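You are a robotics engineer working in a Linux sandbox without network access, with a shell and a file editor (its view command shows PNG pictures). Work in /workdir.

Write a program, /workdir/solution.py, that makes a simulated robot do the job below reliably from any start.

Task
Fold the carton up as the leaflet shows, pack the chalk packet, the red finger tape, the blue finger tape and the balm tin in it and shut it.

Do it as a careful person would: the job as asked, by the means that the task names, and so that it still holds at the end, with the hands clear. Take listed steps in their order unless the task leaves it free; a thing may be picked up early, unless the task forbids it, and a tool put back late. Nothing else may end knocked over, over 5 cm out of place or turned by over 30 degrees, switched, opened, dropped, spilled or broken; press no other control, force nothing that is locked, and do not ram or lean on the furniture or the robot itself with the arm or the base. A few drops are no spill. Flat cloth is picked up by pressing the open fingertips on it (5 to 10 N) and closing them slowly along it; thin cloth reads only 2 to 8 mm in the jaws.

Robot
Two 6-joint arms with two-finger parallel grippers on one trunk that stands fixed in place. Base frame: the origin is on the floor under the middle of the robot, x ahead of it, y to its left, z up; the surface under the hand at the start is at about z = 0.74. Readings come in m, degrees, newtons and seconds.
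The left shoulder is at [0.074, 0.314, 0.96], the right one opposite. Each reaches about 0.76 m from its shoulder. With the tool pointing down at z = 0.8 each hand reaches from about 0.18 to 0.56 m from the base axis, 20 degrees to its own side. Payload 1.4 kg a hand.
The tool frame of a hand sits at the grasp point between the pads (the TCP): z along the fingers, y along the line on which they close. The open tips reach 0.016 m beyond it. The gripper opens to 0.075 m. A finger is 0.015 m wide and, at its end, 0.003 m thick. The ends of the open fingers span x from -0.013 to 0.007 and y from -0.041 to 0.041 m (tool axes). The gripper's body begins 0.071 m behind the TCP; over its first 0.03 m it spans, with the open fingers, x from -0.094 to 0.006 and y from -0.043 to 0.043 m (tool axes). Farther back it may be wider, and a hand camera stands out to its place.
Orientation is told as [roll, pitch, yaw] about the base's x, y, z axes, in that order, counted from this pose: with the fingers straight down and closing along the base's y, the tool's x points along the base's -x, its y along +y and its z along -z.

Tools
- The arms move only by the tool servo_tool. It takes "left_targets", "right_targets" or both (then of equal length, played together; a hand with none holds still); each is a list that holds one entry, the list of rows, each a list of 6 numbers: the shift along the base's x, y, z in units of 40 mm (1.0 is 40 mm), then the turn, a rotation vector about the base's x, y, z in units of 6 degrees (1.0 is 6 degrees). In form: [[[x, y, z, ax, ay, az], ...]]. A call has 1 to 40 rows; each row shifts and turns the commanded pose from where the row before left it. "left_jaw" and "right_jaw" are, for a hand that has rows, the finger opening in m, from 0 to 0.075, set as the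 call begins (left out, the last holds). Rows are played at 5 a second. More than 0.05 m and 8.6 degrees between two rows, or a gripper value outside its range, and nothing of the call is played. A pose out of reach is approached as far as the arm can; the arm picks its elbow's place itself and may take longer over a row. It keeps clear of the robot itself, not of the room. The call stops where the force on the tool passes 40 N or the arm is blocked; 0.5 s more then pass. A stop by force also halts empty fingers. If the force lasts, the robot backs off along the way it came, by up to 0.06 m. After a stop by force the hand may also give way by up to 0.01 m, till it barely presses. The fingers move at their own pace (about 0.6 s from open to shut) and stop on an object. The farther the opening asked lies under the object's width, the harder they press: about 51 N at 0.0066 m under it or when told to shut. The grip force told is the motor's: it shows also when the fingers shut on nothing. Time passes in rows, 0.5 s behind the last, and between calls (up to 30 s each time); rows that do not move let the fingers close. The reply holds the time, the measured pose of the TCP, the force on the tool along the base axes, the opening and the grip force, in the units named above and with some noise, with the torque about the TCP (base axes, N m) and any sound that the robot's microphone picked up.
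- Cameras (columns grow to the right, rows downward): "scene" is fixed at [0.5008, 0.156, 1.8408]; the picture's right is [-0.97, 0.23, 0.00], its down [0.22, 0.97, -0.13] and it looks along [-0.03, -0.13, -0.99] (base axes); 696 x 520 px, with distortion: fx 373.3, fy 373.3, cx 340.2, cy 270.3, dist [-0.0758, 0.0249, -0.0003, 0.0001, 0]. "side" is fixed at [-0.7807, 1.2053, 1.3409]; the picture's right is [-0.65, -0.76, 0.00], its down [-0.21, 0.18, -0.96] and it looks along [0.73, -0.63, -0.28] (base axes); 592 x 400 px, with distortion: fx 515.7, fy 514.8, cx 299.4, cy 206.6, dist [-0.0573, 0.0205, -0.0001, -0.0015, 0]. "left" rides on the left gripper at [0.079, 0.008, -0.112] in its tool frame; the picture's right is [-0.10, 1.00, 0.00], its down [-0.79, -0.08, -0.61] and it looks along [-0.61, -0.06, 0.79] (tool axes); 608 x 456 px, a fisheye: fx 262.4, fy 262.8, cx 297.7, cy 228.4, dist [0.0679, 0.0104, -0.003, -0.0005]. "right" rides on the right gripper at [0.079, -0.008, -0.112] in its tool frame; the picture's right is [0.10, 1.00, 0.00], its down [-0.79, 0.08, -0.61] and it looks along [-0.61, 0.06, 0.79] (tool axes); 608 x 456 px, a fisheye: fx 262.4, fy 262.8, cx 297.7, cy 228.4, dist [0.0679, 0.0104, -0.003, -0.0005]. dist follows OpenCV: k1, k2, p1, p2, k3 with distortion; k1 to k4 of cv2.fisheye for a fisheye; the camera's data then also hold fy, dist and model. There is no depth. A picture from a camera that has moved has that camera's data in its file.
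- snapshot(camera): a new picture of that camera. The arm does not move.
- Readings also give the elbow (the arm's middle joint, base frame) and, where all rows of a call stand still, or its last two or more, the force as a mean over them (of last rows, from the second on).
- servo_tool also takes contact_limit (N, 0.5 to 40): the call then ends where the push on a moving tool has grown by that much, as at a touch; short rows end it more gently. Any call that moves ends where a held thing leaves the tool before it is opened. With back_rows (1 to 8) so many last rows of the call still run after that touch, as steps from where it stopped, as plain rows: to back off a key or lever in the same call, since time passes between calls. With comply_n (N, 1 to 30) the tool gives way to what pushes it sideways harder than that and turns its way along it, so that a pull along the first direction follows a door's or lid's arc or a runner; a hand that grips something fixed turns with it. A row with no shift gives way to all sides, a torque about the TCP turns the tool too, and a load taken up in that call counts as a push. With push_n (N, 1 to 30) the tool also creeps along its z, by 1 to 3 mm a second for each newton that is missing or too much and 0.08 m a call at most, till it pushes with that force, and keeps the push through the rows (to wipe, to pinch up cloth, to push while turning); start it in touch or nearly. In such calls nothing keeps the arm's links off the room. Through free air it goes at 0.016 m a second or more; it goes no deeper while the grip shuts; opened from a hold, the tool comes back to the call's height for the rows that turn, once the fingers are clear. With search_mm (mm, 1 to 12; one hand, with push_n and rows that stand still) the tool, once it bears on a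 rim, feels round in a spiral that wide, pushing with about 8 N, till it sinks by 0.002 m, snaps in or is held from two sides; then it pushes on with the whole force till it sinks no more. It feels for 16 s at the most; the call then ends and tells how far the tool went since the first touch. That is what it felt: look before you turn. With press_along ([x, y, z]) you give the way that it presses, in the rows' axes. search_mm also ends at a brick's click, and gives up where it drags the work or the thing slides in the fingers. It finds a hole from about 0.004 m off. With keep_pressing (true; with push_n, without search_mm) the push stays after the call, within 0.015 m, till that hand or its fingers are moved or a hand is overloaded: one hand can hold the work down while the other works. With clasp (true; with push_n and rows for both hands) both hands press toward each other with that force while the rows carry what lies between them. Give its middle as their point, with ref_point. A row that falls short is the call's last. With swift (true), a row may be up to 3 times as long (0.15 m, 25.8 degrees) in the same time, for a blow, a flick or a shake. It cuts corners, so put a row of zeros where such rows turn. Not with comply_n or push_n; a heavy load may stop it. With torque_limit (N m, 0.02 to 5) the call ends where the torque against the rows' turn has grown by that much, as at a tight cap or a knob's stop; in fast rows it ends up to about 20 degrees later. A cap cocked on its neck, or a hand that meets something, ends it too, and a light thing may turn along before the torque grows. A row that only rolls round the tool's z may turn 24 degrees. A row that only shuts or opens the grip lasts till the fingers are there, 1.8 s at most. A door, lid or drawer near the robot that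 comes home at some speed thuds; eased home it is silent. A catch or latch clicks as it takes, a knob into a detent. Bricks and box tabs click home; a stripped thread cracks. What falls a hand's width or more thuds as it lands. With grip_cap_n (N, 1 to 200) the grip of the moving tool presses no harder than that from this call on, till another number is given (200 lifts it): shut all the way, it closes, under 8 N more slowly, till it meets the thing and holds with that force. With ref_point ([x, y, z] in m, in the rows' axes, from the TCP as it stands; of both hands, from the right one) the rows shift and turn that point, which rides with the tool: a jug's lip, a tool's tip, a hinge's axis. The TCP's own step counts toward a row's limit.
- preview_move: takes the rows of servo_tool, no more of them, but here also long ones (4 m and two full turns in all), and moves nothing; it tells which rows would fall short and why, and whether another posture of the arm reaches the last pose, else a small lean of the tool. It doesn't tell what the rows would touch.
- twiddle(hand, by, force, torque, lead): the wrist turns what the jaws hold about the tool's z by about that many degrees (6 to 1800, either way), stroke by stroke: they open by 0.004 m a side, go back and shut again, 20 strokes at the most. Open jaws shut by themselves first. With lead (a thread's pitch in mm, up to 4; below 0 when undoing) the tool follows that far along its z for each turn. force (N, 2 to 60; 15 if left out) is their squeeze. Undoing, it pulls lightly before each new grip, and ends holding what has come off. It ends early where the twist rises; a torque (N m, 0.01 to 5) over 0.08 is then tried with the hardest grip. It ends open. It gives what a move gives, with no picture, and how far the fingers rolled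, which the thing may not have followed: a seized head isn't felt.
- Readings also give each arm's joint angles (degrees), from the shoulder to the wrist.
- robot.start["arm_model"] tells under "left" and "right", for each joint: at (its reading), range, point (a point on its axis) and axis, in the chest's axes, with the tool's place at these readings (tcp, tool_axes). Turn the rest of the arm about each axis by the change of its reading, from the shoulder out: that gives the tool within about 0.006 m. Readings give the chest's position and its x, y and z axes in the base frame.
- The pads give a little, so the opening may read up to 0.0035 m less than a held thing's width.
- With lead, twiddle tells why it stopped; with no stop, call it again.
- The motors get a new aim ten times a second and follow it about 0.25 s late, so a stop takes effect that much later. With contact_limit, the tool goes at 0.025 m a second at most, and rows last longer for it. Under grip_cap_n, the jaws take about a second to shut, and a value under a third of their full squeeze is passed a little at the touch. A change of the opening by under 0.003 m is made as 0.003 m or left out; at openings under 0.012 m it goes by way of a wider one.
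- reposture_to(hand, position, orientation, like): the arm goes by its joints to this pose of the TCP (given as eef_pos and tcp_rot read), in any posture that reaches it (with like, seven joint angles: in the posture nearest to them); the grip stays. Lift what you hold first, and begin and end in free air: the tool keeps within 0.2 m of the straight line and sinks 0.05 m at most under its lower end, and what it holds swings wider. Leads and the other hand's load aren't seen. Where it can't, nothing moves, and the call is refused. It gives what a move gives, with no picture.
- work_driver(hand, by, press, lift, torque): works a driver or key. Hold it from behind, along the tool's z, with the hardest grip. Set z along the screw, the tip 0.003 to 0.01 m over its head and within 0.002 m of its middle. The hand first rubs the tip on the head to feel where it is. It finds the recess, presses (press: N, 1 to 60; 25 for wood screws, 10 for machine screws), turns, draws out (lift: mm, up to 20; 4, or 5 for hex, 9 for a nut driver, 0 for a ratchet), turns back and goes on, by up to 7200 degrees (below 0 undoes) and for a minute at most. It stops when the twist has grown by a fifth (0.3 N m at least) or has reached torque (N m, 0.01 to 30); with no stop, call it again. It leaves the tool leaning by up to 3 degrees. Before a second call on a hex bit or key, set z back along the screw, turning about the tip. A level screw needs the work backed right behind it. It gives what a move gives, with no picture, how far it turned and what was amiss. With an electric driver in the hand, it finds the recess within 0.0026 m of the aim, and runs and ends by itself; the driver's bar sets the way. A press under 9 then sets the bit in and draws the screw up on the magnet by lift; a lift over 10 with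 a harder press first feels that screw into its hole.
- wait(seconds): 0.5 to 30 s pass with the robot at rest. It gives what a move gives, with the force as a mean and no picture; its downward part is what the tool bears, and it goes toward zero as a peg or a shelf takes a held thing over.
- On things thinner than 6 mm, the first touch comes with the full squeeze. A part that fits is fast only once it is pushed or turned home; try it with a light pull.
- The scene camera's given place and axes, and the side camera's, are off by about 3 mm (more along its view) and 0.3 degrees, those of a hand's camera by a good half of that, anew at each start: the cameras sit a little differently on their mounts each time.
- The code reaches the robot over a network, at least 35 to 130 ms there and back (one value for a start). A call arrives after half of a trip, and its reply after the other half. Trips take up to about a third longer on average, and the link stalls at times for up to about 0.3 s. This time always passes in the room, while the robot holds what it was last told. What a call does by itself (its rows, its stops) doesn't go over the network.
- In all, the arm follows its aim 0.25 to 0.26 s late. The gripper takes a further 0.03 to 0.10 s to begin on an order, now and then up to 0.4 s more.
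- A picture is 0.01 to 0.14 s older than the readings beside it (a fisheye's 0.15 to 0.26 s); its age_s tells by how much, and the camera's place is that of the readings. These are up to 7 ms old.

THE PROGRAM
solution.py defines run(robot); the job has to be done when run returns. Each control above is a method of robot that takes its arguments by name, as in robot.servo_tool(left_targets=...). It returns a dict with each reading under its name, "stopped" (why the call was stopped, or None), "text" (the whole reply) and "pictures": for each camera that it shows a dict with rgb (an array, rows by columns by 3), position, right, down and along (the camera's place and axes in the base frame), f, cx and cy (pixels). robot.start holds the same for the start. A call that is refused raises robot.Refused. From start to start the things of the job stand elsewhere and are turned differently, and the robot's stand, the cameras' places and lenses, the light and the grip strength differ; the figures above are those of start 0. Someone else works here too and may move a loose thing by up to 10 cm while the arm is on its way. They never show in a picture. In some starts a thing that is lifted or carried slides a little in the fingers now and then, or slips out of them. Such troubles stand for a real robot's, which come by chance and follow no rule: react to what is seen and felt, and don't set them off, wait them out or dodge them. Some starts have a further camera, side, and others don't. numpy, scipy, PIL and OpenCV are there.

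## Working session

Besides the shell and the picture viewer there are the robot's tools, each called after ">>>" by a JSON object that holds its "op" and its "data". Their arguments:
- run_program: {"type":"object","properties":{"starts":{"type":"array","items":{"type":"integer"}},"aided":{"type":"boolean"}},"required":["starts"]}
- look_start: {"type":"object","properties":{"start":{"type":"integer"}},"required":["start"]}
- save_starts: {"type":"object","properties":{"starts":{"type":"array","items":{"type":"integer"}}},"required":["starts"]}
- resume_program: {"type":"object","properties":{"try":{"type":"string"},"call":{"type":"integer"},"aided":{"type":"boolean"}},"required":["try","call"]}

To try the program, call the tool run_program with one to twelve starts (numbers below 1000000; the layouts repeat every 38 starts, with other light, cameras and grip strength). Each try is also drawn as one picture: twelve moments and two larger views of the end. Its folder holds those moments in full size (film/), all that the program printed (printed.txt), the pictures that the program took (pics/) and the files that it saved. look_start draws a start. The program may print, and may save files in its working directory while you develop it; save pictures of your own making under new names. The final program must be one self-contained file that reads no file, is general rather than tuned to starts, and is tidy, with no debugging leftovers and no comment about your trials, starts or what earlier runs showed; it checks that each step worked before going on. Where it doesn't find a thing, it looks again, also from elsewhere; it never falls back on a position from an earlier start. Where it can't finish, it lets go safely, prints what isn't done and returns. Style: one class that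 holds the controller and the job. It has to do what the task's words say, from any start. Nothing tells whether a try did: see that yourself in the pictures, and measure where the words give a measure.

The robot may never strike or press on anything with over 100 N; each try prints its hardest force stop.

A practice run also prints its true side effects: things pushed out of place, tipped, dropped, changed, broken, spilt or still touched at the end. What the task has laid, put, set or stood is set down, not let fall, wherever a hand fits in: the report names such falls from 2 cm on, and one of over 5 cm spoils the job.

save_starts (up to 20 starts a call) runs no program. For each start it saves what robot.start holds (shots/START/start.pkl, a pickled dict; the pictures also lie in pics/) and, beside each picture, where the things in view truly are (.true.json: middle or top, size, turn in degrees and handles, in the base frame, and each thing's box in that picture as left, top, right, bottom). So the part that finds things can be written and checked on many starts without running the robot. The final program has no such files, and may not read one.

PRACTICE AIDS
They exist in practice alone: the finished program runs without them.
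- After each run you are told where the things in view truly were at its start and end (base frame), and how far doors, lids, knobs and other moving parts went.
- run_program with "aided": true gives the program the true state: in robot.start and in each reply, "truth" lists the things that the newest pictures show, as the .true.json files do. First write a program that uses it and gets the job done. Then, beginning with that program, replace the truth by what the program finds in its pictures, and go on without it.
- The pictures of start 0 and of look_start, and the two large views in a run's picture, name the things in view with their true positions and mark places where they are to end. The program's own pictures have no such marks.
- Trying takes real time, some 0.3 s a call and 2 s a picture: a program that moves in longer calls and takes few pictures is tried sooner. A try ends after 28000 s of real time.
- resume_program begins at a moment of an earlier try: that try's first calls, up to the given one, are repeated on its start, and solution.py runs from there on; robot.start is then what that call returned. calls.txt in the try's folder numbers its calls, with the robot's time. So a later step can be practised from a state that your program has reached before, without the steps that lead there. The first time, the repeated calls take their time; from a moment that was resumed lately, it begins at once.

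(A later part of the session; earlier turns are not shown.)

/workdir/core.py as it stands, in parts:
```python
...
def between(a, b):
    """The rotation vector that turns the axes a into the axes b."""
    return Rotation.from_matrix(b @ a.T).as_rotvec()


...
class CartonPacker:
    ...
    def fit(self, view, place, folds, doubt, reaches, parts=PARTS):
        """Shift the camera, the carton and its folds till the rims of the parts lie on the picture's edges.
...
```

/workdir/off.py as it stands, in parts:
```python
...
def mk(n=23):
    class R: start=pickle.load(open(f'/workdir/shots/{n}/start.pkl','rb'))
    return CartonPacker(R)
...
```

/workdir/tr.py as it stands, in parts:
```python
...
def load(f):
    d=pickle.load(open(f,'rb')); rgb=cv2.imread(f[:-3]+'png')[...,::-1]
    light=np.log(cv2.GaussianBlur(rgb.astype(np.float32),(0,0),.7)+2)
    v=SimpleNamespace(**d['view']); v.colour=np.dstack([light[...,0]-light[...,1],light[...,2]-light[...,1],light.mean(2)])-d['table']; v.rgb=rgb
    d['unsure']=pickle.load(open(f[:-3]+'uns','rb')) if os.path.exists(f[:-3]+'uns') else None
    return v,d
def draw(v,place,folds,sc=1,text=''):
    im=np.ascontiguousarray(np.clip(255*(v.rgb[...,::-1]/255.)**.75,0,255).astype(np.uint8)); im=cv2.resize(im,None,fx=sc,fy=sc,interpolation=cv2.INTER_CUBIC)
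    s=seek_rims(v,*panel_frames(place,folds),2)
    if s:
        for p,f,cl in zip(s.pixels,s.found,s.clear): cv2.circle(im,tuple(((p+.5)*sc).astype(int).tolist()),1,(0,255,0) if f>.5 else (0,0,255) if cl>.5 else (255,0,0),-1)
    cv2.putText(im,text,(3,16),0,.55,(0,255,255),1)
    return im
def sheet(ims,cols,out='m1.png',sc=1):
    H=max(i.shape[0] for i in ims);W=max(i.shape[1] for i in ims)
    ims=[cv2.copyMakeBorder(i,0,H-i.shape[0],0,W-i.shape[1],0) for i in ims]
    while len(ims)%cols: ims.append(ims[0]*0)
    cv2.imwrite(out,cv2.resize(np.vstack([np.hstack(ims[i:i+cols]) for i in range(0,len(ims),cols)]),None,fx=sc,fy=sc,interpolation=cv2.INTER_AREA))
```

```bash
cd /workdir && cat src/g_pack.py src/h_shut.py devtail.py x_extra.py; cat tr.py off.py
```

```text
    # ------------------------------------------------------------------ the things

    def in_the_way(self, name, point, places):
        """Whether the item, at this point, would be under the blank or the fingers at its edge, at any of its places."""
        for place in places:
            x, y = (about(UP, -place[2]) @ np.r_[point[:2] - place[:2], 0])[:2]
            if np.hypot(max(0, abs(x) - 0.135), max(0, y - 0.31, -0.17 - y)) < ITEMS[name].radius + 0.045:
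                return True
        return False

    def make_room(self):
        """Set aside the things that lie where the carton is to be slid and folded, and slide it there."""
        self.route = [self.place + np.r_[self.far_bench[:2] - self.place[:2], wrap(self.bench[2] - self.place[2])] * part
                      for part in np.linspace(0.2, 1, 5)] + [self.bench]
        for name in sorted(ITEMS, key=self.distance):
            if name not in self.items:
                self.search(name)
            self.persist(f"the {name} cannot be moved out of the way", lambda: None,
                         lambda: not self.in_the_way(name, self.items[name], self.route), lambda _: self.set_aside(name), 5)
        self.bring(self.far_bench)
        self.route = [self.bench]

    def distance(self, name):
        """How far the item lies from its arm's foot."""
        return np.linalg.norm(self.items.get(name, TABLE_MIDDLE)[:2] - self.arms[ITEMS[name].hand].points[0, :2])

    def homeward(self, hand, point):
        return unit(np.r_[self.arms[hand].points[0, :2] - point[:2], 0])

    def search(self, name):
        """Look for an item with the scene camera, and failing that with the hands' cameras."""
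        self.find_items(self.overview(), [name])
        for (hand, side), y, x in product(HANDS.items(), (0.34, 0.18), (0.3, 0.47)):
            if name not in self.items:
                self.withdraw(self.other(hand))
                self.travel(hand, Way(np.array([x, side * y, TABLE + 0.17]), slant(-X, 20)), JAW)
                self.find_items([self.view(hand)], [name])
        if name not in self.items:
            raise Fault(f"the {name} is nowhere to be seen")

    def grasps(self, name, lean, skews):
        """The ways of taking the item, with this lean, that keep the hand off the other things."""
        item, place = ITEMS[name], self.items[name]
        homeward = self.homeward(item.hand, place)
        if item.round:
            cameras = [about(UP, angle) @ homeward for angle in (0, 30, -30, 60, -60, 90, -90)]
        else:
            lengthwise = about(UP, place[2]) @ X
            cameras = [about(UP, skew) @ lengthwise * sign for skew in skews for sign in (1, -1)]
            cameras = [camera for camera in cameras if camera @ homeward > -0.3]
        point = np.r_[place[:2], TABLE + 0.006]
        ways = [Way(point + 0.005 * camera * (lean > 45), slant(camera, lean)) for camera in cameras]
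        return [way for way in ways if self.spares(name, way)]

    def spares(self, name, way):
        """Whether the low parts of the hand stay clear of the other items."""
        low = hull(way)[hull(way)[:, 2] < TABLE + 0.045, :2]
        return all(np.linalg.norm(low - place[:2], axis=1).min() > ITEMS[other].radius + 0.012
                   for other, place in self.items.items() if other != name)

    def reachable(self, hand, way):
        return self.comfortable(hand, [raised(way, TABLE + 0.055), way], elbow=28)

    def close_look(self, name):
        """Find the item anew from just over it; someone may have moved it."""
        hand = ITEMS[name].hand
        self.withdraw(self.other(hand))
        for _ in range(3):
            place, homeward = self.items[name], self.homeward(hand, self.items[name])
            over = (Way(np.r_[place[:2], TABLE + 0.09] + homeward * short, slant(homeward, lean))
                    for lean, short in ((10, 0), (25, 0.01), (35, 0.04), (45, 0.08), (45, 0.16)))
            self.travel(hand, self.choose(hand, ([way] for way in over))[0], JAW)
            seen = self.find_item(self.view(hand), name, place, 0.13, 0.002)[1]
            if seen is None:
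                self.search(name)
                continue
            self.items[name] = seen
            if np.linalg.norm((seen - place)[:2]) < 0.04:
                return
        raise Fault(f"the {name} is not to be seen from close by")

    def carry(self, name, take, put):
        """Take the item at one point of a path and set it down at another; tells whether it got there."""
        hand = ITEMS[name].hand

        def held():
            return 0.04 < self.width(hand) < 0.058

        self.travel(hand, take, JAW)
        self.grip(hand, 0, cap=9, rows=7)
        if held():
            self.rise(hand, TABLE + 0.03)
        if held():
            self.travel(hand, raised(put, self.clearance(take.at, put.at)))
        if held():
            self.move({hand: put}, step=0.008)
        arrived = held()
        self.grip(hand, self.width(hand) + 0.011 if arrived else JAW, cap=200, rows=4)
        self.rise(hand, TABLE + 0.07)
        if arrived:
            self.items[name] = np.r_[put.at[:2], np.degrees(np.arctan2(put.turn[1, 1], put.turn[0, 1])) + 90]
        return arrived

    def free_spots(self, name):
        """Places on the bare table, in easy reach and out of the way, nearest to the item first."""
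        hand = ITEMS[name].hand
        bare = cv2.erode(self.ground.astype(np.uint8), np.ones((19, 19))) > 0
        spots = TABLE_GRID[::3, ::3][bare[::3, ::3]]
        reach = np.linalg.norm((spots - self.arms[hand].points[0])[:, :2], axis=1)
        spots = spots[(reach < 0.53) & (spots[:, 0] > 0.33) & (spots[:, 1] > self.wall + 0.08)]
        for other, place in self.items.items():
            if other != name:
                spots = spots[np.linalg.norm(spots[:, :2] - place[:2], axis=1) > ITEMS[other].radius + 0.075]
        spots = spots[np.argsort(np.linalg.norm(spots[:, :2] - self.items[name][:2], axis=1))]
        return [spot for spot in spots if not any(self.in_the_way(name, spot + 0.012 * way, self.route)
                                                  for way in (X, Y, -X, -Y))][:40:4]

    def set_aside(self, name):
        """Move the item to a free spot, from where it is easily taken."""
        self.close_look(name)
        hand, spots = ITEMS[name].hand, self.free_spots(name)
        for skews, lean in product(([0], [12, -12], [24, -24]), (5, 20, 35, 44, 48)):
            take = next((way for way in self.grasps(name, lean, skews) if self.reachable(hand, way)), None)
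            for spot in spots if take else []:
                put = Way(spot + (take.at[2] - TABLE - 0.001) * UP, slant(self.homeward(hand, spot), lean))
                if self.spares(name, put) and self.reachable(hand, put):
                    return self.carry(name, take, put)
        if ITEMS[name].round:
            raise Fault(f"the {name} is out of reach")
        self.nudge(name)

    def nudge(self, name):
        """Turn the packet, which lies crosswise and far off, by pushing one end at its near corner."""
        hand, place = ITEMS[name].hand, self.items[name]
        homeward, along = self.homeward(hand, place), about(UP, place[2]) @ X
        along *= np.sign(along @ homeward)
        across = np.cross(UP, along) * np.sign(np.cross(UP, along) @ homeward)
        corner = np.r_[place[:2], TABLE + 0.008] + across * 0.014 - along * 0.0375
        ways = self.choose(hand, ([Way(corner + along * push, slant(homeward, lean)) for push in (-0.015, 0.035)]
                                  for lean in (30, 40, 47)))
        self.travel(hand, ways[0], 0)
        self.move({hand: ways[1]}, step=0.005)

    def pack(self):
        for name in ITEMS:
            self.pack_item(name)

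    def slot(self, name):
        x, y = ITEMS[name].slot
        return np.r_[self.place[:2], TABLE] - x * self.robotward + y * self.lidward * -self.near

    def pack_item(self, name):
        item, hand = ITEMS[name], ITEMS[name].hand

        def look():
            self.withdraw(self.other(hand))
            self.look_in(hand)

        def packed():
            seen = self.find_item(self.inside, name, self.slot(name), 0.03, 0.001)[1]
            if seen is not None:
                self.items[name] = seen
            return seen is not None

        def act(_):
            self.close_look(name)
            for lean in 8, 17, 26:
                camera = self.outward(hand) if item.round else self.robotward
                put = Way(self.slot(name) + (0.005 + CARD) * UP, slant(camera, lean))
                take = next((way for way in self.grasps(name, lean, [0]) if self.reachable(hand, way)), None)
                if take and self.reachable(hand, put):
                    return self.carry(name, take, put)
            self.set_aside(name)

        self.persist(f"the {name} does not get into the carton", look, packed, act, 7)

    def look_in(self, hand):
        turn = slant(self.robotward, 5, -self.outward(hand), 15)
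        self.travel(hand, Way(self.at(0, 0, 0.12) + self.outward(hand) * 0.01 - self.robotward * 0.02, turn), JAW)
        self.inside = self.view(hand)
        self.note(self.inside, {})
    # ------------------------------------------------------------------ shutting

    def shut(self):
        def done():
            return self.folds["back wall"] > 83 and self.folds["back wall"] + self.folds["lid"] > 175

        def act(_):
            self.close_lid()
            self.folds.update({"back wall": 89, "lid": 93, "flap": 86})

        self.withdraw(self.back)
        self.persist("the lid does not stay shut", lambda: self.look_at_lid(self.front, {}), done, act, 3)

    def close_lid(self):
        """The back hand folds the lid over between its fingers; the front one leads the flap in behind the wall."""
        front, back, lidward = self.front, self.back, self.lidward

        def pushing(wall, lid, distance, tilt):
            at, inward = self.on_lid(wall, lid, distance)
            turn = slant(self.robotward, 0, -lidward, tilt)
            return Way(at, turn, spot=finger(turn, -lidward, JAW + 0.002)), inward

        def guiding(y, z):
            return Way(self.at(0, y, z), slant(self.robotward, 0, lidward, 17))

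        self.hold(front, (-0.055 * self.near, -0.079, 0.053), 55, 20)
        way = pushing(self.folds["back wall"], self.folds["lid"], 0.128, 45)[0]
        self.travel(back, way._replace(at=way.at + lidward * 0.06), JAW)
        self.move({back: way})
        force = self.lead(back, [pushing(wall, 5, 0.125, 45) for wall in (55, 70, 80, 90)], 1.5, 5)
        force = self.lead(back, [pushing(90, *step) for step in (
            (20, 0.12, 45), (34, 0.11, 45), (44, 0.085, 45), (52, 0.066, 42), (60, 0.064, 36), (65, 0.064, 32))],
            force, 8, slack=0.003)
        post = raised(self.aim(front), 0)
        self.move({front: [post, post._replace(at=post.at - lidward * 0.04 + UP * 0.012), guiding(-0.115, 0.078)]}, step=0.01)
        push = self.lead(front, [(guiding(y, z), lidward) for y, z in (
            (-0.098, 0.078), (-0.09, 0.075), (-0.082, 0.071), (-0.076, 0.068), (-0.07, 0.066))], 0, 6, slack=0.002)
        for lid, z in (68, 0.058), (71, 0.055), (76, 0.055), (80, 0.055):
            self.move({front: guiding(-0.07, z)._replace(force=lidward * push)}, step=0.005)
            force = self.lead(back, [pushing(90, lid, 0.064, 32)], force, 14, slack=0.002)
        self.move({front: [guiding(-0.07, 0.06), guiding(-0.12, 0.065), guiding(-0.15, 0.09)]}, step=0.01)
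        self.rise(back, TABLE + 0.085)
        turn = slant(self.robotward, 0, -lidward, 25)
        self.move({back: Way(self.at(0, -0.035, 0.11), turn)}, jaws={back: 0})
        self.move({back: [Way(self.at(0, -0.035, 0.07), turn), Way(self.at(0, -0.035, 0.054), turn, -8 * UP - lidward)]},
                  step=0.006)
        self.rise(back, TABLE + 0.12)
        self.withdraw(back)


def run(robot):
    CartonPacker(robot).work()
import pickle, os, glob, traceback, time as _time
np.set_printoptions(precision=3,suppress=True,linewidth=200)
def _name(n): return n[7:].replace('lid flap','flap').replace('lid wing','wing')
def _ab(n): return ''.join(w[0] for w in n.split())
_SKIP=('robot','f','inside')
class Dev(CartonPacker):
    """Logs, saves pictures and states; the truth (if aided) is only logged."""
    def __init__(s,robot,res=None):
        s.f=open('log.txt','w'); s.k=0; s.truth=[]; s.ang={}; s.tplace=None; s.off=np.zeros(2); s.t0=_time.time(); s.stage=''
        if res:
            d=glob.glob(f'/workdir/runs/{res[0]:03d}_*')[0]; s.__dict__.update(pickle.load(open(glob.glob(f'{d}/st_{res[1]:04d}*.pkl')[0],'rb'))); s.robot=robot; s.t0=_time.time()
        else: super().__init__(robot)
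    def log(s,*a): print(s.k,*a,file=s.f,flush=True)
    def mark(s,name):
        s.log('####',name,f"t={s.now['time']:.0f} real={_time.time()-s.t0:.0f}"); pickle.dump({k:v for k,v in vars(s).items() if k not in _SKIP},open(f'st_{s.k:04d}.pkl','wb'))
    def call(s,control,**a):
        s.k+=1; r=super().call(control,**a)
        if control=='preview_move':
            if 'would fall' in r['text']: s.short=' '.join(r['text'].split())[:200]; print(s.k,s.short,file=open('short.txt','a'))
        else: print(s.k,control,r['text'],file=open('texts.txt','a'))
        if r.get('stopped'): s.log('!! STOP',r['stopped'])
        for l in re.findall('heard:.*',r['text']): s.log('   SOUND',l)
        if control=='snapshot':
            c=a['camera']; s.file=f'p{s.k:04d}{c[:2]}'; cv2.imwrite(s.file+'.png',r['pictures'][c]['rgb'][...,::-1]); s.truth=r.get('truth') or []
            s.pic={k:v for k,v in r['pictures'][c].items() if k!='rgb'}
            s.ang.update({_name(t['name']):t['now'] for t in s.truth if 'now' in t})
            for t in s.truth:
                if t['name']=='carton': s.tplace=np.r_[t['centre'][:2],t['yaw']]; s.ttilt=t['tilt']
        return r
    def view(s,camera):
        v=super().view(camera)
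        pickle.dump(dict(c=camera,view={k:x for k,x in vars(v).items() if k!='colour'},table=s.table_colour.get(camera,TABLE_COLOUR),truth=s.truth,ang=s.ang,tplace=s.tplace,place=s.place,folds=s.folds,items=s.items,
            q=s.joints(camera)-FLEX*s.load(camera) if camera in HANDS else None,pose=s.pose(camera) if camera in HANDS else None),open(s.file+'.pkl','wb'))
        return v
    def note(s,view,unsure):
        pickle.dump(unsure,open(s.file+'.uns','wb'))
        try: super().note(view,unsure)
        finally:
            o=f'  {s.file[-2:]} {s.place[:2].round(3)} {s.place[2]:.1f} q={s.quality[0]:.0f},{s.quality[1]:.2f}'
            if s.tplace is not None: o+=f' e={np.r_[(s.place[:2]-s.tplace[:2]-s.off)*1e3,wrap(s.place[2]-s.tplace[2])].round(1)}'+(f' TILT{s.ttilt}' if s.ttilt>1 else '')
            seen={_name(t['name']) for t in s.truth if 'now' in t}
            s.log(o,*[f"{_ab(p)}={s.folds[p]:.0f}"+(f'/{s.ang[p]:.0f}' if p in seen else '') for p in PARTS if p in unsure or p in seen and abs(s.ang[p]-s.folds[p])>5])
    def survey(s):
        super().survey()
        if s.tplace is not None: s.off=s.place[:2]-s.tplace[:2]
        s.log('survey',s.place,'off',s.off*1e3,f'edge {s.edge:.3f} wall {s.wall:.3f}',{k[:4]:v.round(2) for k,v in s.items.items()})
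    def plan_work(s):
        super().plan_work(); s.log(f'foot {s.foot:.3f} bench',s.bench,s.far_bench)
    def calibrate(s,hand):
        r=super().calibrate(hand); s.log('calibrated',hand,r,np.sqrt((s.misfit**2).mean(0)).round(1),np.degrees(s.arms[hand].error[:6]).round(1),(s.arms[hand].error[[10,11,12,17,18,19]]*1e3).round(1)); return r
    def find_item(s,view,name,*a):
        r=super().find_item(view,name,*a); e=''
        T=[t for t in s.truth if t['name'] in name]
        if T and r[1] is not None:
            t=min(T,key=lambda t:np.linalg.norm(t['centre'][:2]-r[1][:2])); e=f"e={((r[1][:2]-t['centre'][:2]-s.off)*1e3).round()} z={t['centre'][2]} tilt={t['tilt']}"
        if view.fisheye: s.log('   item',name[:4],f'{r[0]:.2f}',r[1],e)
        return r
    def recover(s):
        import sys; x=sys.exc_info()[1]
        if x: s.log('!! FAULT',repr(x),[(f.name,f.lineno) for f in traceback.extract_tb(x.__traceback__)][1:],getattr(s,'short','') if 'short' in str(x) or 'reach' in str(x) else '')
        super().recover()
    def play(s,plans,*a,**k):
        super().play(plans,*a,**k)
        for h in plans:
            t=s.arms[h].spot; w=s.aim(h,t); p=s.place_of(h,t); q=p
            if s.place is not None: q=about(UP,-s.place[2])@(p-np.r_[s.place[:2],TABLE])
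            print(s.k,h[0],(q*1e3).round(),'err',((p-w.at)*1e3).round(1),'dr',np.degrees(between(w.turn,s.pose(h)[1])).round(),'F',s.push(h,t).round(),'w',round(s.width(h)*1e3,1),'g',s.now[h+'_gripper_force'],file=open('moves.txt','a'))
def _traced(name,marks):
    def f(s,*a,**k):
        if marks: s.mark(name+' '+' '.join(str(x) for x in a if isinstance(x,(str,int))))
        else: s.log(' >',name,*[x if isinstance(x,str) else round(float(x),3) for x in a if isinstance(x,(str,int,float))])
        return getattr(CartonPacker,name)(s,*a,**k)
    setattr(Dev,name,f)
for _n in 'make_room bring fold_side fold_ear fold_front crease_wing crease_flap fold_back pack_item shut'.split(): _traced(_n,True)
for _n in 'start_fold swing start_ear squeeze_ear lift_front roll_front press_wall_top lift_lid push_back_wall set_aside nudge carry search close_lid'.split(): _traced(_n,False)
def _flat(c):
    n=lambda:c.near
    return [('get_bearings',c.get_bearings),('make_room',c.make_room),('far',lambda:c.fold_side(-n())),('bring',lambda:c.bring(c.bench)),('near',lambda:c.fold_side(n())),
      ('be1',lambda:(c.withdraw(c.front),c.fold_ear(c.back,n()))),('be2',lambda:c.fold_ear(c.back,-n())),('fe1',lambda:(c.withdraw(c.back),c.fold_ear(c.front,n()))),('fe2',lambda:c.fold_ear(c.front,-n())),
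      ('front',c.fold_front),('w1',lambda:c.crease_wing(-n())),('w2',lambda:c.crease_wing(n())),('flap',c.crease_flap),('back',c.fold_back)]+[(k[:4].strip(),lambda k=k:c.pack_item(k)) for k in ITEMS]+[('shut',c.shut)]
def dev(robot,res=None,first=None,last=None):
    c=Dev(robot,res)
    try:
        if not first and not last: c.work()
        else:
            L=_flat(c); names=[k for k,_ in L]
            for k,f in L[names.index(first or names[0]):names.index(last or names[-1])+1]: f()
        c.mark('end')
    except Exception as x: c.log('EXC',[(f.name,f.lineno) for f in traceback.extract_tb(x.__traceback__)],repr(x))
    c.call('snapshot',camera='scene'); c.log('truth',{_ab(k):round(v) for k,v in c.ang.items()})
from off import *
import glob,time,os
def load(f):
    d=pickle.load(open(f,'rb')); rgb=cv2.imread(f[:-3]+'png')[...,::-1]
    light=np.log(cv2.GaussianBlur(rgb.astype(np.float32),(0,0),.7)+2)
    v=SimpleNamespace(**d['view']); v.colour=np.dstack([light[...,0]-light[...,1],light[...,2]-light[...,1],light.mean(2)])-d['table']; v.rgb=rgb
    d['unsure']=pickle.load(open(f[:-3]+'uns','rb')) if os.path.exists(f[:-3]+'uns') else None
    return v,d
def draw(v,place,folds,sc=1,text=''):
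    im=np.ascontiguousarray(np.clip(255*(v.rgb[...,::-1]/255.)**.75,0,255).astype(np.uint8)); im=cv2.resize(im,None,fx=sc,fy=sc,interpolation=cv2.INTER_CUBIC)
    s=seek_rims(v,*panel_frames(place,folds),2)
    if s:
        for p,f,cl in zip(s.pixels,s.found,s.clear): cv2.circle(im,tuple(((p+.5)*sc).astype(int).tolist()),1,(0,255,0) if f>.5 else (0,0,255) if cl>.5 else (255,0,0),-1)
    cv2.putText(im,text,(3,16),0,.55,(0,255,255),1)
    return im
def sheet(ims,cols,out='m1.png',sc=1):
    H=max(i.shape[0] for i in ims);W=max(i.shape[1] for i in ims)
    ims=[cv2.copyMakeBorder(i,0,H-i.shape[0],0,W-i.shape[1],0) for i in ims]
    while len(ims)%cols: ims.append(ims[0]*0)
    cv2.imwrite(out,cv2.resize(np.vstack([np.hstack(ims[i:i+cols]) for i in range(0,len(ims),cols)]),None,fx=sc,fy=sc,interpolation=cv2.INTER_AREA))
import pickle,sys
sys.path.insert(0,'/workdir')
from core import *
np.set_printoptions(precision=3,suppress=True,linewidth=200)
def mk(n=23):
    class R: start=pickle.load(open(f'/workdir/shots/{n}/start.pkl','rb'))
    return CartonPacker(R)
def feas(c,h,ways):
    q=c.posture(h,ways[0]); m=99; el=0; px=9
    for w in ways:
        if q is None: return None
        q=c.solve(h,w.at-w.turn@w.spot,w.turn,q)
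        if q is None: return None
        L=c.arms[h].limits; m=min(m,np.degrees(np.minimum(q-L[:,0],L[:,1]-q))[[0,1,3,4,5]].min()); el=max(el,np.degrees(q[2]))
        p,R=c.chain(h,q)[:2]; px=min(px,*[(p+R@v)[0] for v in([-.044,.075,-.09],[-.044,-.075,-.09],[.1,0,-.12])])
    return round(m),round(el),round(px,2)
def feas(c,h,ways):
    q=c.posture(h,ways[0]); m=99; el=999; px=9
    for w in ways:
        if q is None: return None
        q=c.solve(h,w.at-w.turn@w.spot,w.turn,q)
        if q is None: return None
        L=c.arms[h].limits; m=min(m,np.degrees(np.minimum(q-L[:,0],L[:,1]-q))[[0,1,3,4,5]].min()); el=min(el,np.degrees(q[2]))
        p,R=c.chain(h,q)[:2]; px=min(px,*[(p+R@v)[0] for v in([-.044,.075,-.09],[-.044,-.075,-.09],[.1,0,-.12])])
    return f'{m:.0f},{el:.0f},{px:.2f}'
```

```bash
cd /workdir && ls runs/069_start23 | head -30; ls runs/069_start23/*.pkl | wc -l; cat runs/069_start23/log.txt; head -30 runs/069_start23/moves.txt; cat t1.py; sed -n 1,30p runs/069_start23/texts.txt | cut -c1-600
```

```text
calls.txt
film
film.png
log.txt
moves.txt
p0003sc.pkl
p0003sc.png
p0006sc.pkl
p0006sc.png
p0010le.pkl
p0010le.png
p0014le.pkl
p0014le.png
p0018le.pkl
p0018le.png
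p0022le.pkl
p0022le.png
p0026le.pkl
p0026le.png
p0030le.pkl
p0030le.png
p0034le.pkl
p0034le.png
p0038le.pkl
p0038le.png
p0042le.pkl
p0042le.png
p0046le.pkl
p0046le.png
p0050le.pkl
148
6 survey [  0.342   0.067 185.707] off [-5.949  8.936] edge 0.190 wall -0.490 {'red ': array([0.35, 0.44, 0.  ]), 'chal': array([  0.31,   0.36, 180.  ]), 'blue': array([ 0.62, -0.34,  0.  ]), 'balm': array([ 0.53, -0.22,  0.  ])}
6 foot 0.605 bench [  0.4     0.055 180.   ] [  0.4     0.055 180.   ]
98 calibrated left True [1.3 1.4 0.9 1.4 2.2 2.6] [-0.7  0.7  1.2  1.2 -0.5  0.5] [ 8.   4.3 -1.5 -1.2  2.   0.3]
188 calibrated right False [2.1 1.3 1.1 2.2 2.5 3.9] [-0.5 -0.3 -0.1  0.6 -1.  -1.4] [-2.4 11.1 -2.9 -1.1  0.2 -0.3]
200 survey [  0.342   0.067 185.706] off [-5.919  8.926] edge 0.190 wall -0.490 {'red ': array([0.35, 0.44, 0.  ]), 'chal': array([  0.31,   0.36, 180.  ]), 'blue': array([ 0.62, -0.34,  0.  ]), 'balm': array([ 0.53, -0.22,  0.  ])}
200 foot 0.605 bench [  0.4     0.055 180.   ] [  0.4     0.055 180.   ]
284 calibrated left False [12.3  5.7  5.5  3.4  4.3  4.9] [-0.6  1.6  3.8 -2.2 -0.4  0.5] [ 9.   3.4 13.5 -1.5  2.9 -0.9]
390 calibrated right False [1.9 1.4 1.1 2.3 2.  3.9] [-0.6  0.1  0.4 -0.1 -0.9 -1.7] [-2.7 11.2  0.  -1.4  0.8 -0.5]
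402 survey [  0.342   0.067 185.724] off [-5.983  8.812] edge 0.190 wall -0.490 {'red ': array([0.35, 0.44, 0.  ]), 'chal': array([  0.31,   0.36, 180.  ]), 'blue': array([ 0.62, -0.34,  0.  ]), 'balm': array([ 0.53, -0.22,  0.  ])}
402 foot 0.605 bench [  0.4     0.055 180.   ] [  0.4     0.055 180.   ]
502 calibrated left False [10.   6.1  3.2  2.4  6.3  2.8] [-1.1  0.6  7.9 -6.1 -0.8  0.1] [12.3 -2.8 26.  -1.   2.6 -5.8]
604 calibrated right False [4.2 1.5 1.4 2.3 4.  5.6] [-0.6  0.5 -0.6  0.9 -1.  -1.6] [-2.7 11.2 -3.3 -1.2  0.7 -0.3]
606 EXC [('dev', 1636), ('get_bearings', 858), ('persist', 414)] Fault('the cameras do not agree on where the carton is')
607 truth {'rw': 0, 'fw': 0, 'wt': 0, 'rfe': 0, 'l': 0, 'iw': 0, 'rbe': 0, 'rs': 0, 'bw': 0, 'f': 0, 'lfe': 0, 'lw': 0, 'ls': 0, 'lbe': 0}
2 l [289. 131. 928.] err [-1.   1.1 -1.7] dr [-0. -0. -0.] F [-0.  0.  1.] w 74.9 g 0.0
2 r [ 290. -132.  929.] err [-0.4 -2.  -1.1] dr [-0.  0. -0.] F [-0.  0. -0.] w 74.9 g 0.0
5 l [292. 340. 926.] err [ 2.1  0.  -4. ] dr [-0.  0.  1.] F [-0.  0.  3.] w 74.9 g 0.0
5 r [ 292. -339.  928.] err [ 2.4  0.7 -1.7] dr [ 0.  0. -1.] F [-0. -0.  1.] w 74.9 g 0.1
9 l [-83.  15.  78.] err [-7.8  3.9 -8.2] dr [ 1.  1. -0.] F [ 0. -0.  1.] w 74.9 g 0.0
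13 l [ -93. -119.  111.] err [-4.3  1.  -2.3] dr [-0.  1.  1.] F [ 0. -0.  0.] w 74.9 g 0.0
17 l [-129.   95.  118.] err [ 0.1  0.5 -1.6] dr [ 0. -0. -1.] F [-0.  0.  0.] w 74.9 g 0.0
21 l [-22. -36.  73.] err [-2.5  2.7 -2.3] dr [0. 1. 0.] F [ 0. -1. -1.] w 74.9 g 0.0
25 l [-104.  -16.   71.] err [-0.4  1.1 -0.5] dr [-0.  0.  0.] F [ 0. -0.  0.] w 74.9 g 0.1
29 l [ -73. -171.  126.] err [-3.9  2.4 -1.6] dr [ 0.  1. -0.] F [ 0. -0.  1.] w 74.9 g 0.0
33 l [  12. -160.  127.] err [-3.5  0.5 -1.6] dr [-0.  1. -1.] F [ 0. -0.  1.] w 74.9 g 0.1
37 l [-24.  48. 104.] err [ 0.5  1.2 -2. ] dr [0. 0. 0.] F [-0. -0.  1.] w 74.9 g 0.1
41 l [-40.  34.  81.] err [ 0.6  2.2 -0.9] dr [ 0. -0. -0.] F [-0. -0.  1.] w 74.9 g 0.0
45 l [ -16. -191.  108.] err [-2.5  1.  -2.1] dr [0. 0. 0.] F [ 0. -1. -1.] w 74.9 g 0.1
49 l [ -73. -188.  121.] err [ 3.1  0.1 -1.5] dr [ 0. -0.  0.] F [-0. -0. -0.] w 74.9 g 0.1
53 l [  -6. -202.  127.] err [-3.5  1.6 -1. ] dr [-0.  0.  0.] F [-0. -0.  1.] w 74.9 g 0.1
57 l [  22. -132.  117.] err [-1.8  1.4 -1.9] dr [ 0.  1. -1.] F [ 0. -0.  1.] w 74.9 g 0.1
61 l [-122.  -51.  138.] err [-0.9  1.1  0.3] dr [-0.  0.  0.] F [-0. -0.  0.] w 74.9 g 0.0
65 l [-31. -36. 130.] err [-2.8  2.1 -3.3] dr [0. 0. 1.] F [-0.  0.  2.] w 74.9 g 0.0
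69 l [-140.   38.   77.] err [-1.   0.7 -1.3] dr [ 0. -0. -0.] F [-0.  0.  1.] w 74.9 g 0.1
73 l [-132.  -66.   86.] err [-3.7  2.9 -5.8] dr [1. 1. 1.] F [-0. -0.  1.] w 74.9 g 0.1
77 l [-158.   -2.  106.] err [-2.3 -1.5 -2. ] dr [-0.  0. -0.] F [-0.  1.  1.] w 74.9 g 0.1
81 l [ 42. -27.  78.] err [-4.2  5.2 -4.1] dr [ 1.  1. -0.] F [ 0. -0.  2.] w 74.9 g 0.0
85 l [ -82. -197.  136.] err [ 1.1  2.6 -1.6] dr [ 0. -0. -0.] F [-0. -1.  0.] w 74.9 g 0.0
89 l [-145.  -51.   87.] err [-4.1  3.5 -5.6] dr [0. 1. 0.] F [-0.  0.  2.] w 74.9 g 0.1
93 l [-137.   30.   77.] err [ 0.5  1.2 -1.5] dr [ 0. -0. -1.] F [-1.  0.  1.] w 74.9 g 0.1
97 l [ -56. -178.  106.] err [-3.1  1.2 -1.9] dr [-0.  1.  0.] F [ 0. -0.  1.] w 74.9 g 0.0
100 l [  29. -279.  141.] err [-4.6  1.4  0.6] dr [ 0.  0. -1.] F [ 0. -0.  0.] w 74.9 g 0.0
103 r [-87.  23.  84.] err [-2.9 -1.2 -2.6] dr [-1.  0.  0.] F [-0. -0.  1.] w 74.9 g 0.0
107 r [-67. 159. 112.] err [-3.  -1.2 -2.2] dr [ 0.  1. -1.] F [ 0.  0. -0.] w 74.9 g 0.0
from tr import *
c=mk(23); ims=[]
for f in sorted(glob.glob('runs/069_start23/p0*ri.pkl'))[:20]:
    v,d=load(f); e0,a0=v.eye,v.axes
    g=c.fit(v,d['place'],d['folds'],[.01,3,0,0,0],(20,14,10,6,3,2))[2]
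    print(f[-11:-4],g,np.round(c.quality,2),((v.eye-e0)*1e3).round(1),np.degrees(between(a0,v.axes)).round(1),np.degrees(d['q']).round())
    ims.append(draw(v,d['place'],d['folds'],text=f[-11:-4]))
sheet(ims,5,sc=.55)
2 servo_tool time: 2.2
left_eef_pos: [0.2892, 0.1308, 0.9449]
left_tcp_rot: [-0.2, -0.2, -0.4]
left_wrist_force: [1.9, -1.4, 0.6]
left_torque: [0.05, -0.03, -0.04]
left_width: 0.0749
left_gripper_force: 0.0
left_joint angles: [31.7, 11.0, 0.0, 100.5, 68.2, 89.9, 31.4]
left_elbow: [0.1199, 0.2631, 1.219]
right_eef_pos: [0.2897, -0.1315, 0.9454]
right_tcp_rot: [0.0, 0.1, -0.3]
right_wrist_force: [2.8, 2.4, 0.4]
right_torque: [-0.08, 0.01, -0.04]
right_width: 0.0749
right_gripper_force: 0.0
right_joint angles: [31.5, 11.3, 0.0, 100.1, 68.7, 89.9, 31.8]
right_elbow: [0.121, -0.2631, 1.2191]
left joints allow a turn about the tool's z of: [160.0, -80.0]
right joints allow a turn about the tool's z of: [90.0, -160.0]
chest position: [-0.0, 0.0, 0.9598]
chest axes: [[1.0, 0.0, 0.0], [0.0, 1.0, 0.0], [0.0, 0.0, 1.0]]
3 snapshot taken
5 servo_tool time: 4.9
left_eef_pos: [0.292, 0.34, 0.9426]
left_tcp_rot: [-0.2, 0.0, 0.5]
left_wrist_force: [-3.2, -1.8, -2.0]
left_torque: [0.02, 0.06, 0.02]
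left_width: 0.0749
left_gripper_force: 0.0
left_joint angles: [-8.5, 2.2, 0.0, 110.9, 66.9, 89.8, -7.9]
```

```bash
cd /workdir && cat > t1.py <<'E'
from tr import *
c=mk(23); ims=[]
for h in 'le','ri':
  for f in sorted(glob.glob(f'runs/069_start23/p0*{h}.pkl'))[:22]:
    v,d=load(f); e0,a0=v.eye,v.axes
    tcp,turn=d['pose']
    if 'A0' not in globals() or f==sorted(glob.glob(f'runs/069_start23/p0*{h}.pkl'))[0]: A0=turn.T@a0
    g=c.fit(v,d['place'],d['folds'],[.01,3,0,0,0],(20,14,10,6,3,2))[2]
    print(f[-11:-4],int(g),np.round(c.quality,2),(turn.T@(e0-tcp)*1e3).round(1),np.degrees(between(A0,turn.T@a0)).round(1),'|',((v.eye-e0)*1e3).round(1),np.degrees(between(a0,v.axes)).round(1),np.degrees(d['q']).round())
E
python3 t1.py; grep -h age runs/069_start23/pics/*.json | head -3; ls runs/069_start23/pics | head -5
```

```text
p0010le 1 [163.7    0.94] [  78.5    7.8 -112.5] [0. 0. 0.] | [-0.8 13.9 -1. ] [1.6 2.8 0.9] [ 25.  21. 129. -12.  79.  43.]
p0014le 1 [219.28   0.63] [  79.2    8.4 -112.8] [-0.1  0.   0.2] | [-5.   8.3 -5.5] [-0.5  2.7  1.3] [ 11.   8. 127.  20.  66. -83.]
p0018le 1 [149.     0.78] [  78.7    7.8 -113. ] [-0.1  0.1 -0.1] | [ 4.6  9.4 -3.7] [ 1.2 -0.4 -1.4] [37. 40. 77. 32. 95. 31.]
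p0022le 1 [222.73   0.86] [  78.6    7.9 -112.8] [-0.   0.1  0. ] | [-0.1  6.3 -3.3] [ 1.5 -0.1 -0.7] [ 28.  13. 130.   7.  85.  31.]
p0026le 1 [170.02   0.66] [  79.2    8.2 -112.8] [-0.1 -0.   0.1] | [2.1 4.4 0.6] [ 0.6 -0.1  0.1] [ 30.  36.  91.  38.  82. -46.]
p0030le 1 [225.81   0.65] [  79.2    8.1 -112.9] [-0.1  0.1 -0.1] | [ 1.5  4.5 -0.7] [ 0.3 -0.2 -1.2] [ 12.  12. 114.  36.  89. -15.]
p0034le 1 [165.44   0.76] [  79.2    8.4 -112.3] [-0.2 -0.  -0.2] | [1.6 8.2 0.5] [ 0.7  0.3 -1.3] [ 34.  -4. 133.  33. 120.  24.]
p0038le 1 [203.58   0.77] [  79.4    8.5 -112.7] [-0.1  0.   0.2] | [-1.9  1.3 -1.2] [ 0.2 -0.3  0.7] [ 53.  28. 100.  32. 104. -35.]
p0042le 1 [195.87   0.84] [  79.8    7.7 -112.9] [ 0.1 -0.  -0.1] | [ 0.1 -1.6 -0.9] [ 0.7 -1.4 -0.4] [ 33.  48.  71.  60.  67. -26.]
p0046le 1 [216.12   0.78] [  78.7    8.1 -112.9] [-0.   0.   0.1] | [ 0.4  2.9 -1.4] [ 0.1  0.1 -0.1] [-15.   5. 136.  22.  49.  -7.]
p0050le 1 [205.48   0.75] [  79.2    7.6 -113.2] [0.1 0.2 0.1] | [-0.2  2.9 -0.9] [ 0.2 -1.   0.9] [ -8.  43.  80.  79.  49. -61.]
p0054le 1 [197.06   0.61] [  79.1    8.3 -113.2] [-0.3  0.1  0.1] | [-1.   2.1 -1.6] [-0.5  0.9  0.4] [  9.  -6. 132.  42.  77. -80.]
p0058le 1 [114.67   0.81] [  78.7    8.  -112.5] [-0.1  0.1 -0.1] | [ 0.8 -0.4  0.4] [ 0.4 -0.4 -0.4] [ 38.  18. 111.  59. 120.  64.]
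p0062le 1 [121.95   0.66] [  78.3    8.6 -112.4] [-0.1  0.1  0.1] | [-8.8  3.4 -2.6] [-0.6 -1.5 -0.8] [ 34.  43.  66.  69. 122.  53.]
p0066le 1 [230.49   0.69] [  79.3    8.7 -112.7] [-0.  -0.   0.2] | [-2.3 -0.7  0.2] [ 0.7 -0.5  1. ] [ 39.  23.  98.  48.  96. -16.]
p0070le 1 [164.54   0.82] [  78.8    7.9 -112.8] [-0.   0.  -0.1] | [ 0.8  0.6 -3.6] [ 0.2  0.  -1. ] [28. 45. 75. 37. 81. 11.]
p0074le 1 [205.12   0.76] [  78.6    8.4 -113.1] [-0.1  0.   0.1] | [-0.5 -4.  -0.4] [0.3 0.1 0.3] [ 14.  35.  93.  34.  65. -20.]
p0078le 1 [152.83   0.75] [  79.1    8.2 -112.8] [-0.2  0.1  0.1] | [-0.3  2.7 -0.5] [-0.6  0.6 -0.1] [ 30.  33.  92.  24.  91. -26.]
p0082le 1 [130.83   0.7 ] [  79.6    7.7 -112.7] [-0.1 -0.   0. ] | [ 0.2 -0.9  0.1] [ 0.3 -1.2  0.3] [ 35.  32.  99.  54.  66. -36.]
p0086le 1 [227.69   0.73] [  79.4    8.1 -113.1] [-0.   0.1 -0.1] | [-1.3 -0.7 -0.6] [ 0.1 -0.3 -0.5] [ -7.  35.  86.  69.  56. -33.]
p0090le 1 [210.63   0.68] [  79.7    8.  -113. ] [-0.2  0.1  0.2] | [-0.7 -1.6 -1.1] [0.1 0.9 0.3] [ 25.  34.  91.  41.  81. -88.]
p0094le 1 [148.37   0.82] [  79.2    8.  -112.9] [-0.2 -0.  -0.2] | [ 2.   1.7 -0.7] [ 0.2  0.4 -1.2] [ 35.  38.  89.  25.  89. -33.]
p0104ri 1 [148.58   0.94] [  78.5   -7.3 -111. ] [0. 0. 0.] | [-7.1 -1.7 -3.4] [-1.6  0.2  1.7] [ 39.  31. 112.  -7.  89.  53.]
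p0108ri 1 [184.39   0.78] [  79.2   -8.7 -111.7] [-0.1  0.2 -0.3] | [-4.4  8.6 -3.1] [0.5 0.6 0.2] [ 29.  15. 119.  15.  74. -66.]
p0112ri 1 [181.75   0.95] [  78.3   -7.  -111.7] [ 0.  -0.   0.2] | [ 1.5 -7.9 -0.3] [-1.5 -0.5  2.6] [ 41.  25. 114.  14.  91.  43.]
p0116ri 1 [144.18   0.77] [  78.7   -8.7 -111.8] [-0.1  0.2 -0.2] | [ 1.4 -3.8  0.4] [-0.  -0.1 -0. ] [ 39.  50.  67.  48.  84. -35.]
p0120ri 1 [236.28   0.81] [  78.5   -7.3 -111.7] [0.  0.1 0. ] | [ 0.7 -3.9  0.6] [-0.1  0.1  2.9] [ 26.  20. 103.  41.  94.   0.]
p0124ri 1 [245.06   0.85] [  78.8   -6.4 -111.6] [0.2 0.  0.2] | [ 2.5 -5.7  5.8] [-0.2  2.1  2.1] [ 48.  14. 114.  46. 122.  41.]
p0128ri 1 [126.26   0.75] [  78.6   -8.7 -111.5] [-0.1  0.1 -0.2] | [ 3.4 -0.  -4.2] [-0.5 -0.2 -0.8] [ 59.  48.  66.  50. 107. -27.]
p0132ri 1 [219.01   0.84] [  78.4   -7.3 -111.6] [-0.2  0.1  0.1] | [-2.3 -2.1 -0.9] [-1.1 -0.9  0.7] [  6.   1. 142.   6.  59.  19.]
p0136ri 1 [213.14   0.8 ] [  78.3   -8.5 -112.3] [-0.1  0.3 -0. ] | [ 0.6 -2.2 -4.3] [ 0.3 -1.8 -1.7] [  5.  40.  85.  66.  45. -41.]
p0140ri 1 [254.2    0.82] [  78.8   -8.6 -111.6] [ 0.1  0.2 -0. ] | [-0.8  0.5 -0.4] [ 0.6  0.8 -0.5] [ 29.   2. 125.  39.  83. -58.]
p0144ri 1 [260.71   0.98] [  78.4   -6.5 -112.1] [-0.   0.1  0.1] | [ 1.8  0.5 -0.7] [-0.1  0.5 -0.1] [ 48.  34.  88.  75. 118.  78.]
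p0148ri 1 [203.39   0.81] [  78.2   -8.2 -111.8] [-0.   0.2 -0.2] | [-2.9  2.3 -3.3] [-0.7 -0.5 -1.2] [47. 41. 70. 61. 98. -5.]
p0152ri 1 [184.54   0.8 ] [  77.9   -8.1 -111.4] [-0.1 -0.  -0. ] | [-1.4  0.   1.1] [-1.5  0.2  0.8] [25. 42. 81. 36. 69. -7.]
p0156ri 1 [129.09   0.78] [  78.7   -8.2 -111.5] [ 0.1  0.2 -0.1] | [ 0.  -1.  -0.3] [0.4 1.2 0.1] [ 39.  48.  66.  37.  96. -16.]
p0160ri 1 [147.81   0.73] [  78.5   -8.5 -111.9] [-0.1  0.2  0. ] | [3.7 0.3 1.7] [-0.6 -1.1 -0.2] [ 44.  46.  76.  62.  66. -24.]
p0164ri 1 [253.09   0.77] [  78.4   -7.7 -111.9] [-0.   0.1  0. ] | [ 0.8  0.8 -0.7] [-0.2 -0.2  1.4] [  6.  34.  87.  61.  55. -15.]
p0168ri 1 [265.22   0.83] [  78.8   -9.1 -111.8] [ 0.   0.2 -0.1] | [-1.8 -1.9 -0.2] [ 0.   1.1 -0.9] [ 35.  47.  70.  50.  84. -76.]
p0172ri 1 [119.58   0.78] [  78.5   -8.  -111.8] [0.  0.1 0.2] | [ 2.9 -1.9 -0.1] [-1.   0.1  1.9] [ 43.  54.  60.  41.  93. -24.]
p0176ri 1 [225.65   0.65] [  78.2   -8.2 -112.3] [-0.1  0.2 -0. ] | [ 2.8  3.2 -1.1] [-0.1 -0.8  0.5] [ 23.  34.  88.  61.  78. -33.]
p0180ri 1 [194.68   0.94] [  78.3   -6.4 -111. ] [ 0.  -0.1  0.5] | [-1.4 -0.6  1. ] [-0.7  0.2  0.9] [ 26.  20. 104.  27.  79.  40.]
p0184ri 1 [150.01   0.79] [  78.2   -8.9 -112. ] [-0.   0.2 -0.1] | [-0.8 -1.2 -0.8] [ 0.1 -0.1 -0.8] [ 50.  47.  74.  58.  87. -26.]
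p0188ri 1 [147.28   0.87] [  78.3   -8.5 -111.5] [-0.   0.1 -0.1] | [-5.9  2.3  4.5] [-1.2  0.2  0.2] [ 34.  35.  84.  31.  82. -41.]
{"position": [0.2807, 0.2521, 1.0629], "right": [0.1011, 0.9948, 0.0092], "down": [0.7814, -0.0852, 0.6183], "along": [0.6158, -0.0553, -0.7859], "f": 262.4, "cx": 297.7, "cy": 228.4, "fy": 262.8, "dist": [0.0679, 0.0104, -0.003, -0.0005], "model": "fisheye", "age_s": 0.162}
{"position": [0.1848, -0.0771, 1.1086], "right": [-0.11, 0.9939, 0.0005], "down": [0.783, 0.0864, 0.616], "along": [0.6122, 0.0681, -0.7878], "f": 262.4, "cx": 297.7, "cy": 228.4, "fy": 262.8, "dist": [0.0679, 0.0104, -0.003, -0.0005], "model": "fisheye", "age_s": 0.241}
{"position": [0.59, 0.1975, 2.2122], "right": [-0.5175, 0.8557, 0.0], "down": [0.8407, 0.5085, -0.1861], "along": [-0.1592, -0.0963, -0.9825], "f": 664.3, "cx": 340.2, "cy": 270.3, "fy": 664.4, "dist": [-0.0758, 0.0249, -0.0003, 0.0001, 0], "model": "radial", "age_s": 0.028}
000_left.json
000_left.png
000_right.json
000_right.png
000_scene.json
```

```bash
cd /workdir && cat runs/069_start4/log.txt | cut -c1-300; ls runs/069_start4/*le.pkl | wc -l; cut -c1-220 runs/069_start4/short.txt | head -20; cat > t1.py <<'E'
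from tr import *
c=mk(4); ims=[]
for h in 'le',:
  for f in sorted(glob.glob(f'runs/069_start4/p0*{h}.pkl'))[:20]:
    v,d=load(f); e0,a0=v.eye,v.axes
    g=c.fit(v,d['place'],d['folds'],[.01,3,0,0,0],(20,14,10,6,3,2))[2]
    print(f[-11:-4],int(g),np.round(c.quality,2),'|',((v.eye-e0)*1e3).round(1),np.degrees(between(a0,v.axes)).round(1),np.degrees(d['q']).round())
    ims.append(draw(v,d['place'],d['folds'],text=f[-11:-4]))
sheet(ims[:12],4,sc=.55)
E
python3 t1.py
```

```text
6 survey [  0.316   0.053 338.717] off [-4.402 -4.964] edge 0.160 wall -0.555 {'chal': array([  0.25,   0.4 , 102.  ]), 'blue': array([ 0.35, -0.22,  0.  ]), 'balm': array([ 0.45, -0.33,  0.  ])}
6 foot 0.540 bench [ 0.39  -0.055  0.   ] [ 0.385 -0.055  0.   ]
354 EXC [('dev', 1636), ('get_bearings', 858), ('persist', 410), ('learn', 855), ('calibrate', 1599)] AttributeError("'Dev' object has no attribute 'misfit'")
355 truth {'iw': 0, 'bw': 0, 'wt': 0, 'lbe': 0, 'ls': 0, 'fw': 0, 'rfe': 0, 'l': 0, 'lw': 0, 'lfe': 0, 'f': 0, 'rw': 0, 'rs': 0, 'rbe': 0}
87
p0010le 1 [114.07   0.92] | [-2.5 -2.8 -4.4] [ 2.7 -2.  -0.4] [ 40.  30. 114.  -8.  90.  54.]
p0014le 1 [74.59  0.56] | [10.4 -6.1 -6.4] [ 3.6 -0.   4.8] [ 37.  24. 109.  22.  88. -55.]
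p0018le 0 [25.01  0.23] | [ 17.8   4.5 -13.7] [-1.6 -1.8  1.2] [ 47.  35.  98.  25. 103.  54.]
p0022le 1 [122.     0.56] | [-7.7 -9.3 21.2] [ 3.3 -1.9 -1.7] [ 35.  29.  91.  50. 104.  14.]
p0026le 0 [16.88  0.09] | [-6.9 -0.6  5.9] [ 2.  -1.3 -0.8] [ 54.  28.  96.  60. 132.  54.]
p0030le 1 [186.16   0.83] | [  8.9 -67.6  -5.5] [11.   2.4  8.3] [ 20.   7. 138.   6.  75.  37.]
p0034le 0 [69.26  0.32] | [-3.7 -6.  -1.3] [ 4.  -0.3 -6.4] [ 14.  41.  83.  63.  52. -23.]
p0038le 1 [206.98   0.7 ] | [ -9.4 -53.8  17.3] [10.5 -3.4  5.2] [ 39.  11. 115.  45.  93. -44.]
p0042le 0 [64.14  0.36] | [ -7.6  -7.9 -14.9] [ 0.3 -4.6  0.7] [32. 50. 67. 44. 80.  3.]
p0046le 0 [105.15   0.43] | [-2.7 -1.2  4.4] [ 3.6  0.8 -5.1] [15. 36. 86. 59. 63.  1.]
p0050le 1 [192.63   0.67] | [ -0.1 -56.8  12.4] [11.4 -2.1  2.2] [ 31.  42.  76.  69.  86. -21.]
p0054le 1 [113.18   0.55] | [ 8.3 -0.3  7.9] [ 4.  -0.3  2. ] [34. 29. 92. 35. 92. 51.]
p0058le 0 [60.95  0.4 ] | [ 7.2 -5.1 -9.6] [2.4 0.  7.2] [ 41.  46.  67.  43.  94. -31.]
p0062le 0 [125.52   0.44] | [ 14.1 -32.3  -1. ] [ 8.8 -0.2  1.5] [ 26.  14. 114.  40.  76. -12.]
p0066le 1 [194.65   0.75] | [ -5.6 -53.3  16.9] [11.5 -1.2  4.2] [ 31.  43.  82.  53.  90. -54.]
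p0070le 1 [75.68  0.55] | [ 2.5 -6.1  2.2] [-1.4 -1.8 -0.4] [ 37.  47.  70.  43. 119.   6.]
p0074le 1 [101.81   0.46] | [ -4.9 -20.2  24.4] [ 4.7 -1.8 -0.2] [ 38.  39.  79.  49. 115.  21.]
p0078le 1 [150.53   0.54] | [ 15.8 -39.5   1.6] [ 9.5 -1.4  1.1] [34. 46. 62. 73. 97. 15.]
p0082le 0 [28.55  0.26] | [ 12.5  -0.9 -28.7] [-0.7 -2.2  3.1] [ 50.  16. 118.  29. 121.  12.]
p0086le 1 [113.3   0.5] | [  1.1 -38.6  22.9] [6.4 1.3 0.3] [32. 47. 66. 57. 94. 51.]cut: runs/069_start4/short.txt: No such file or directory
```

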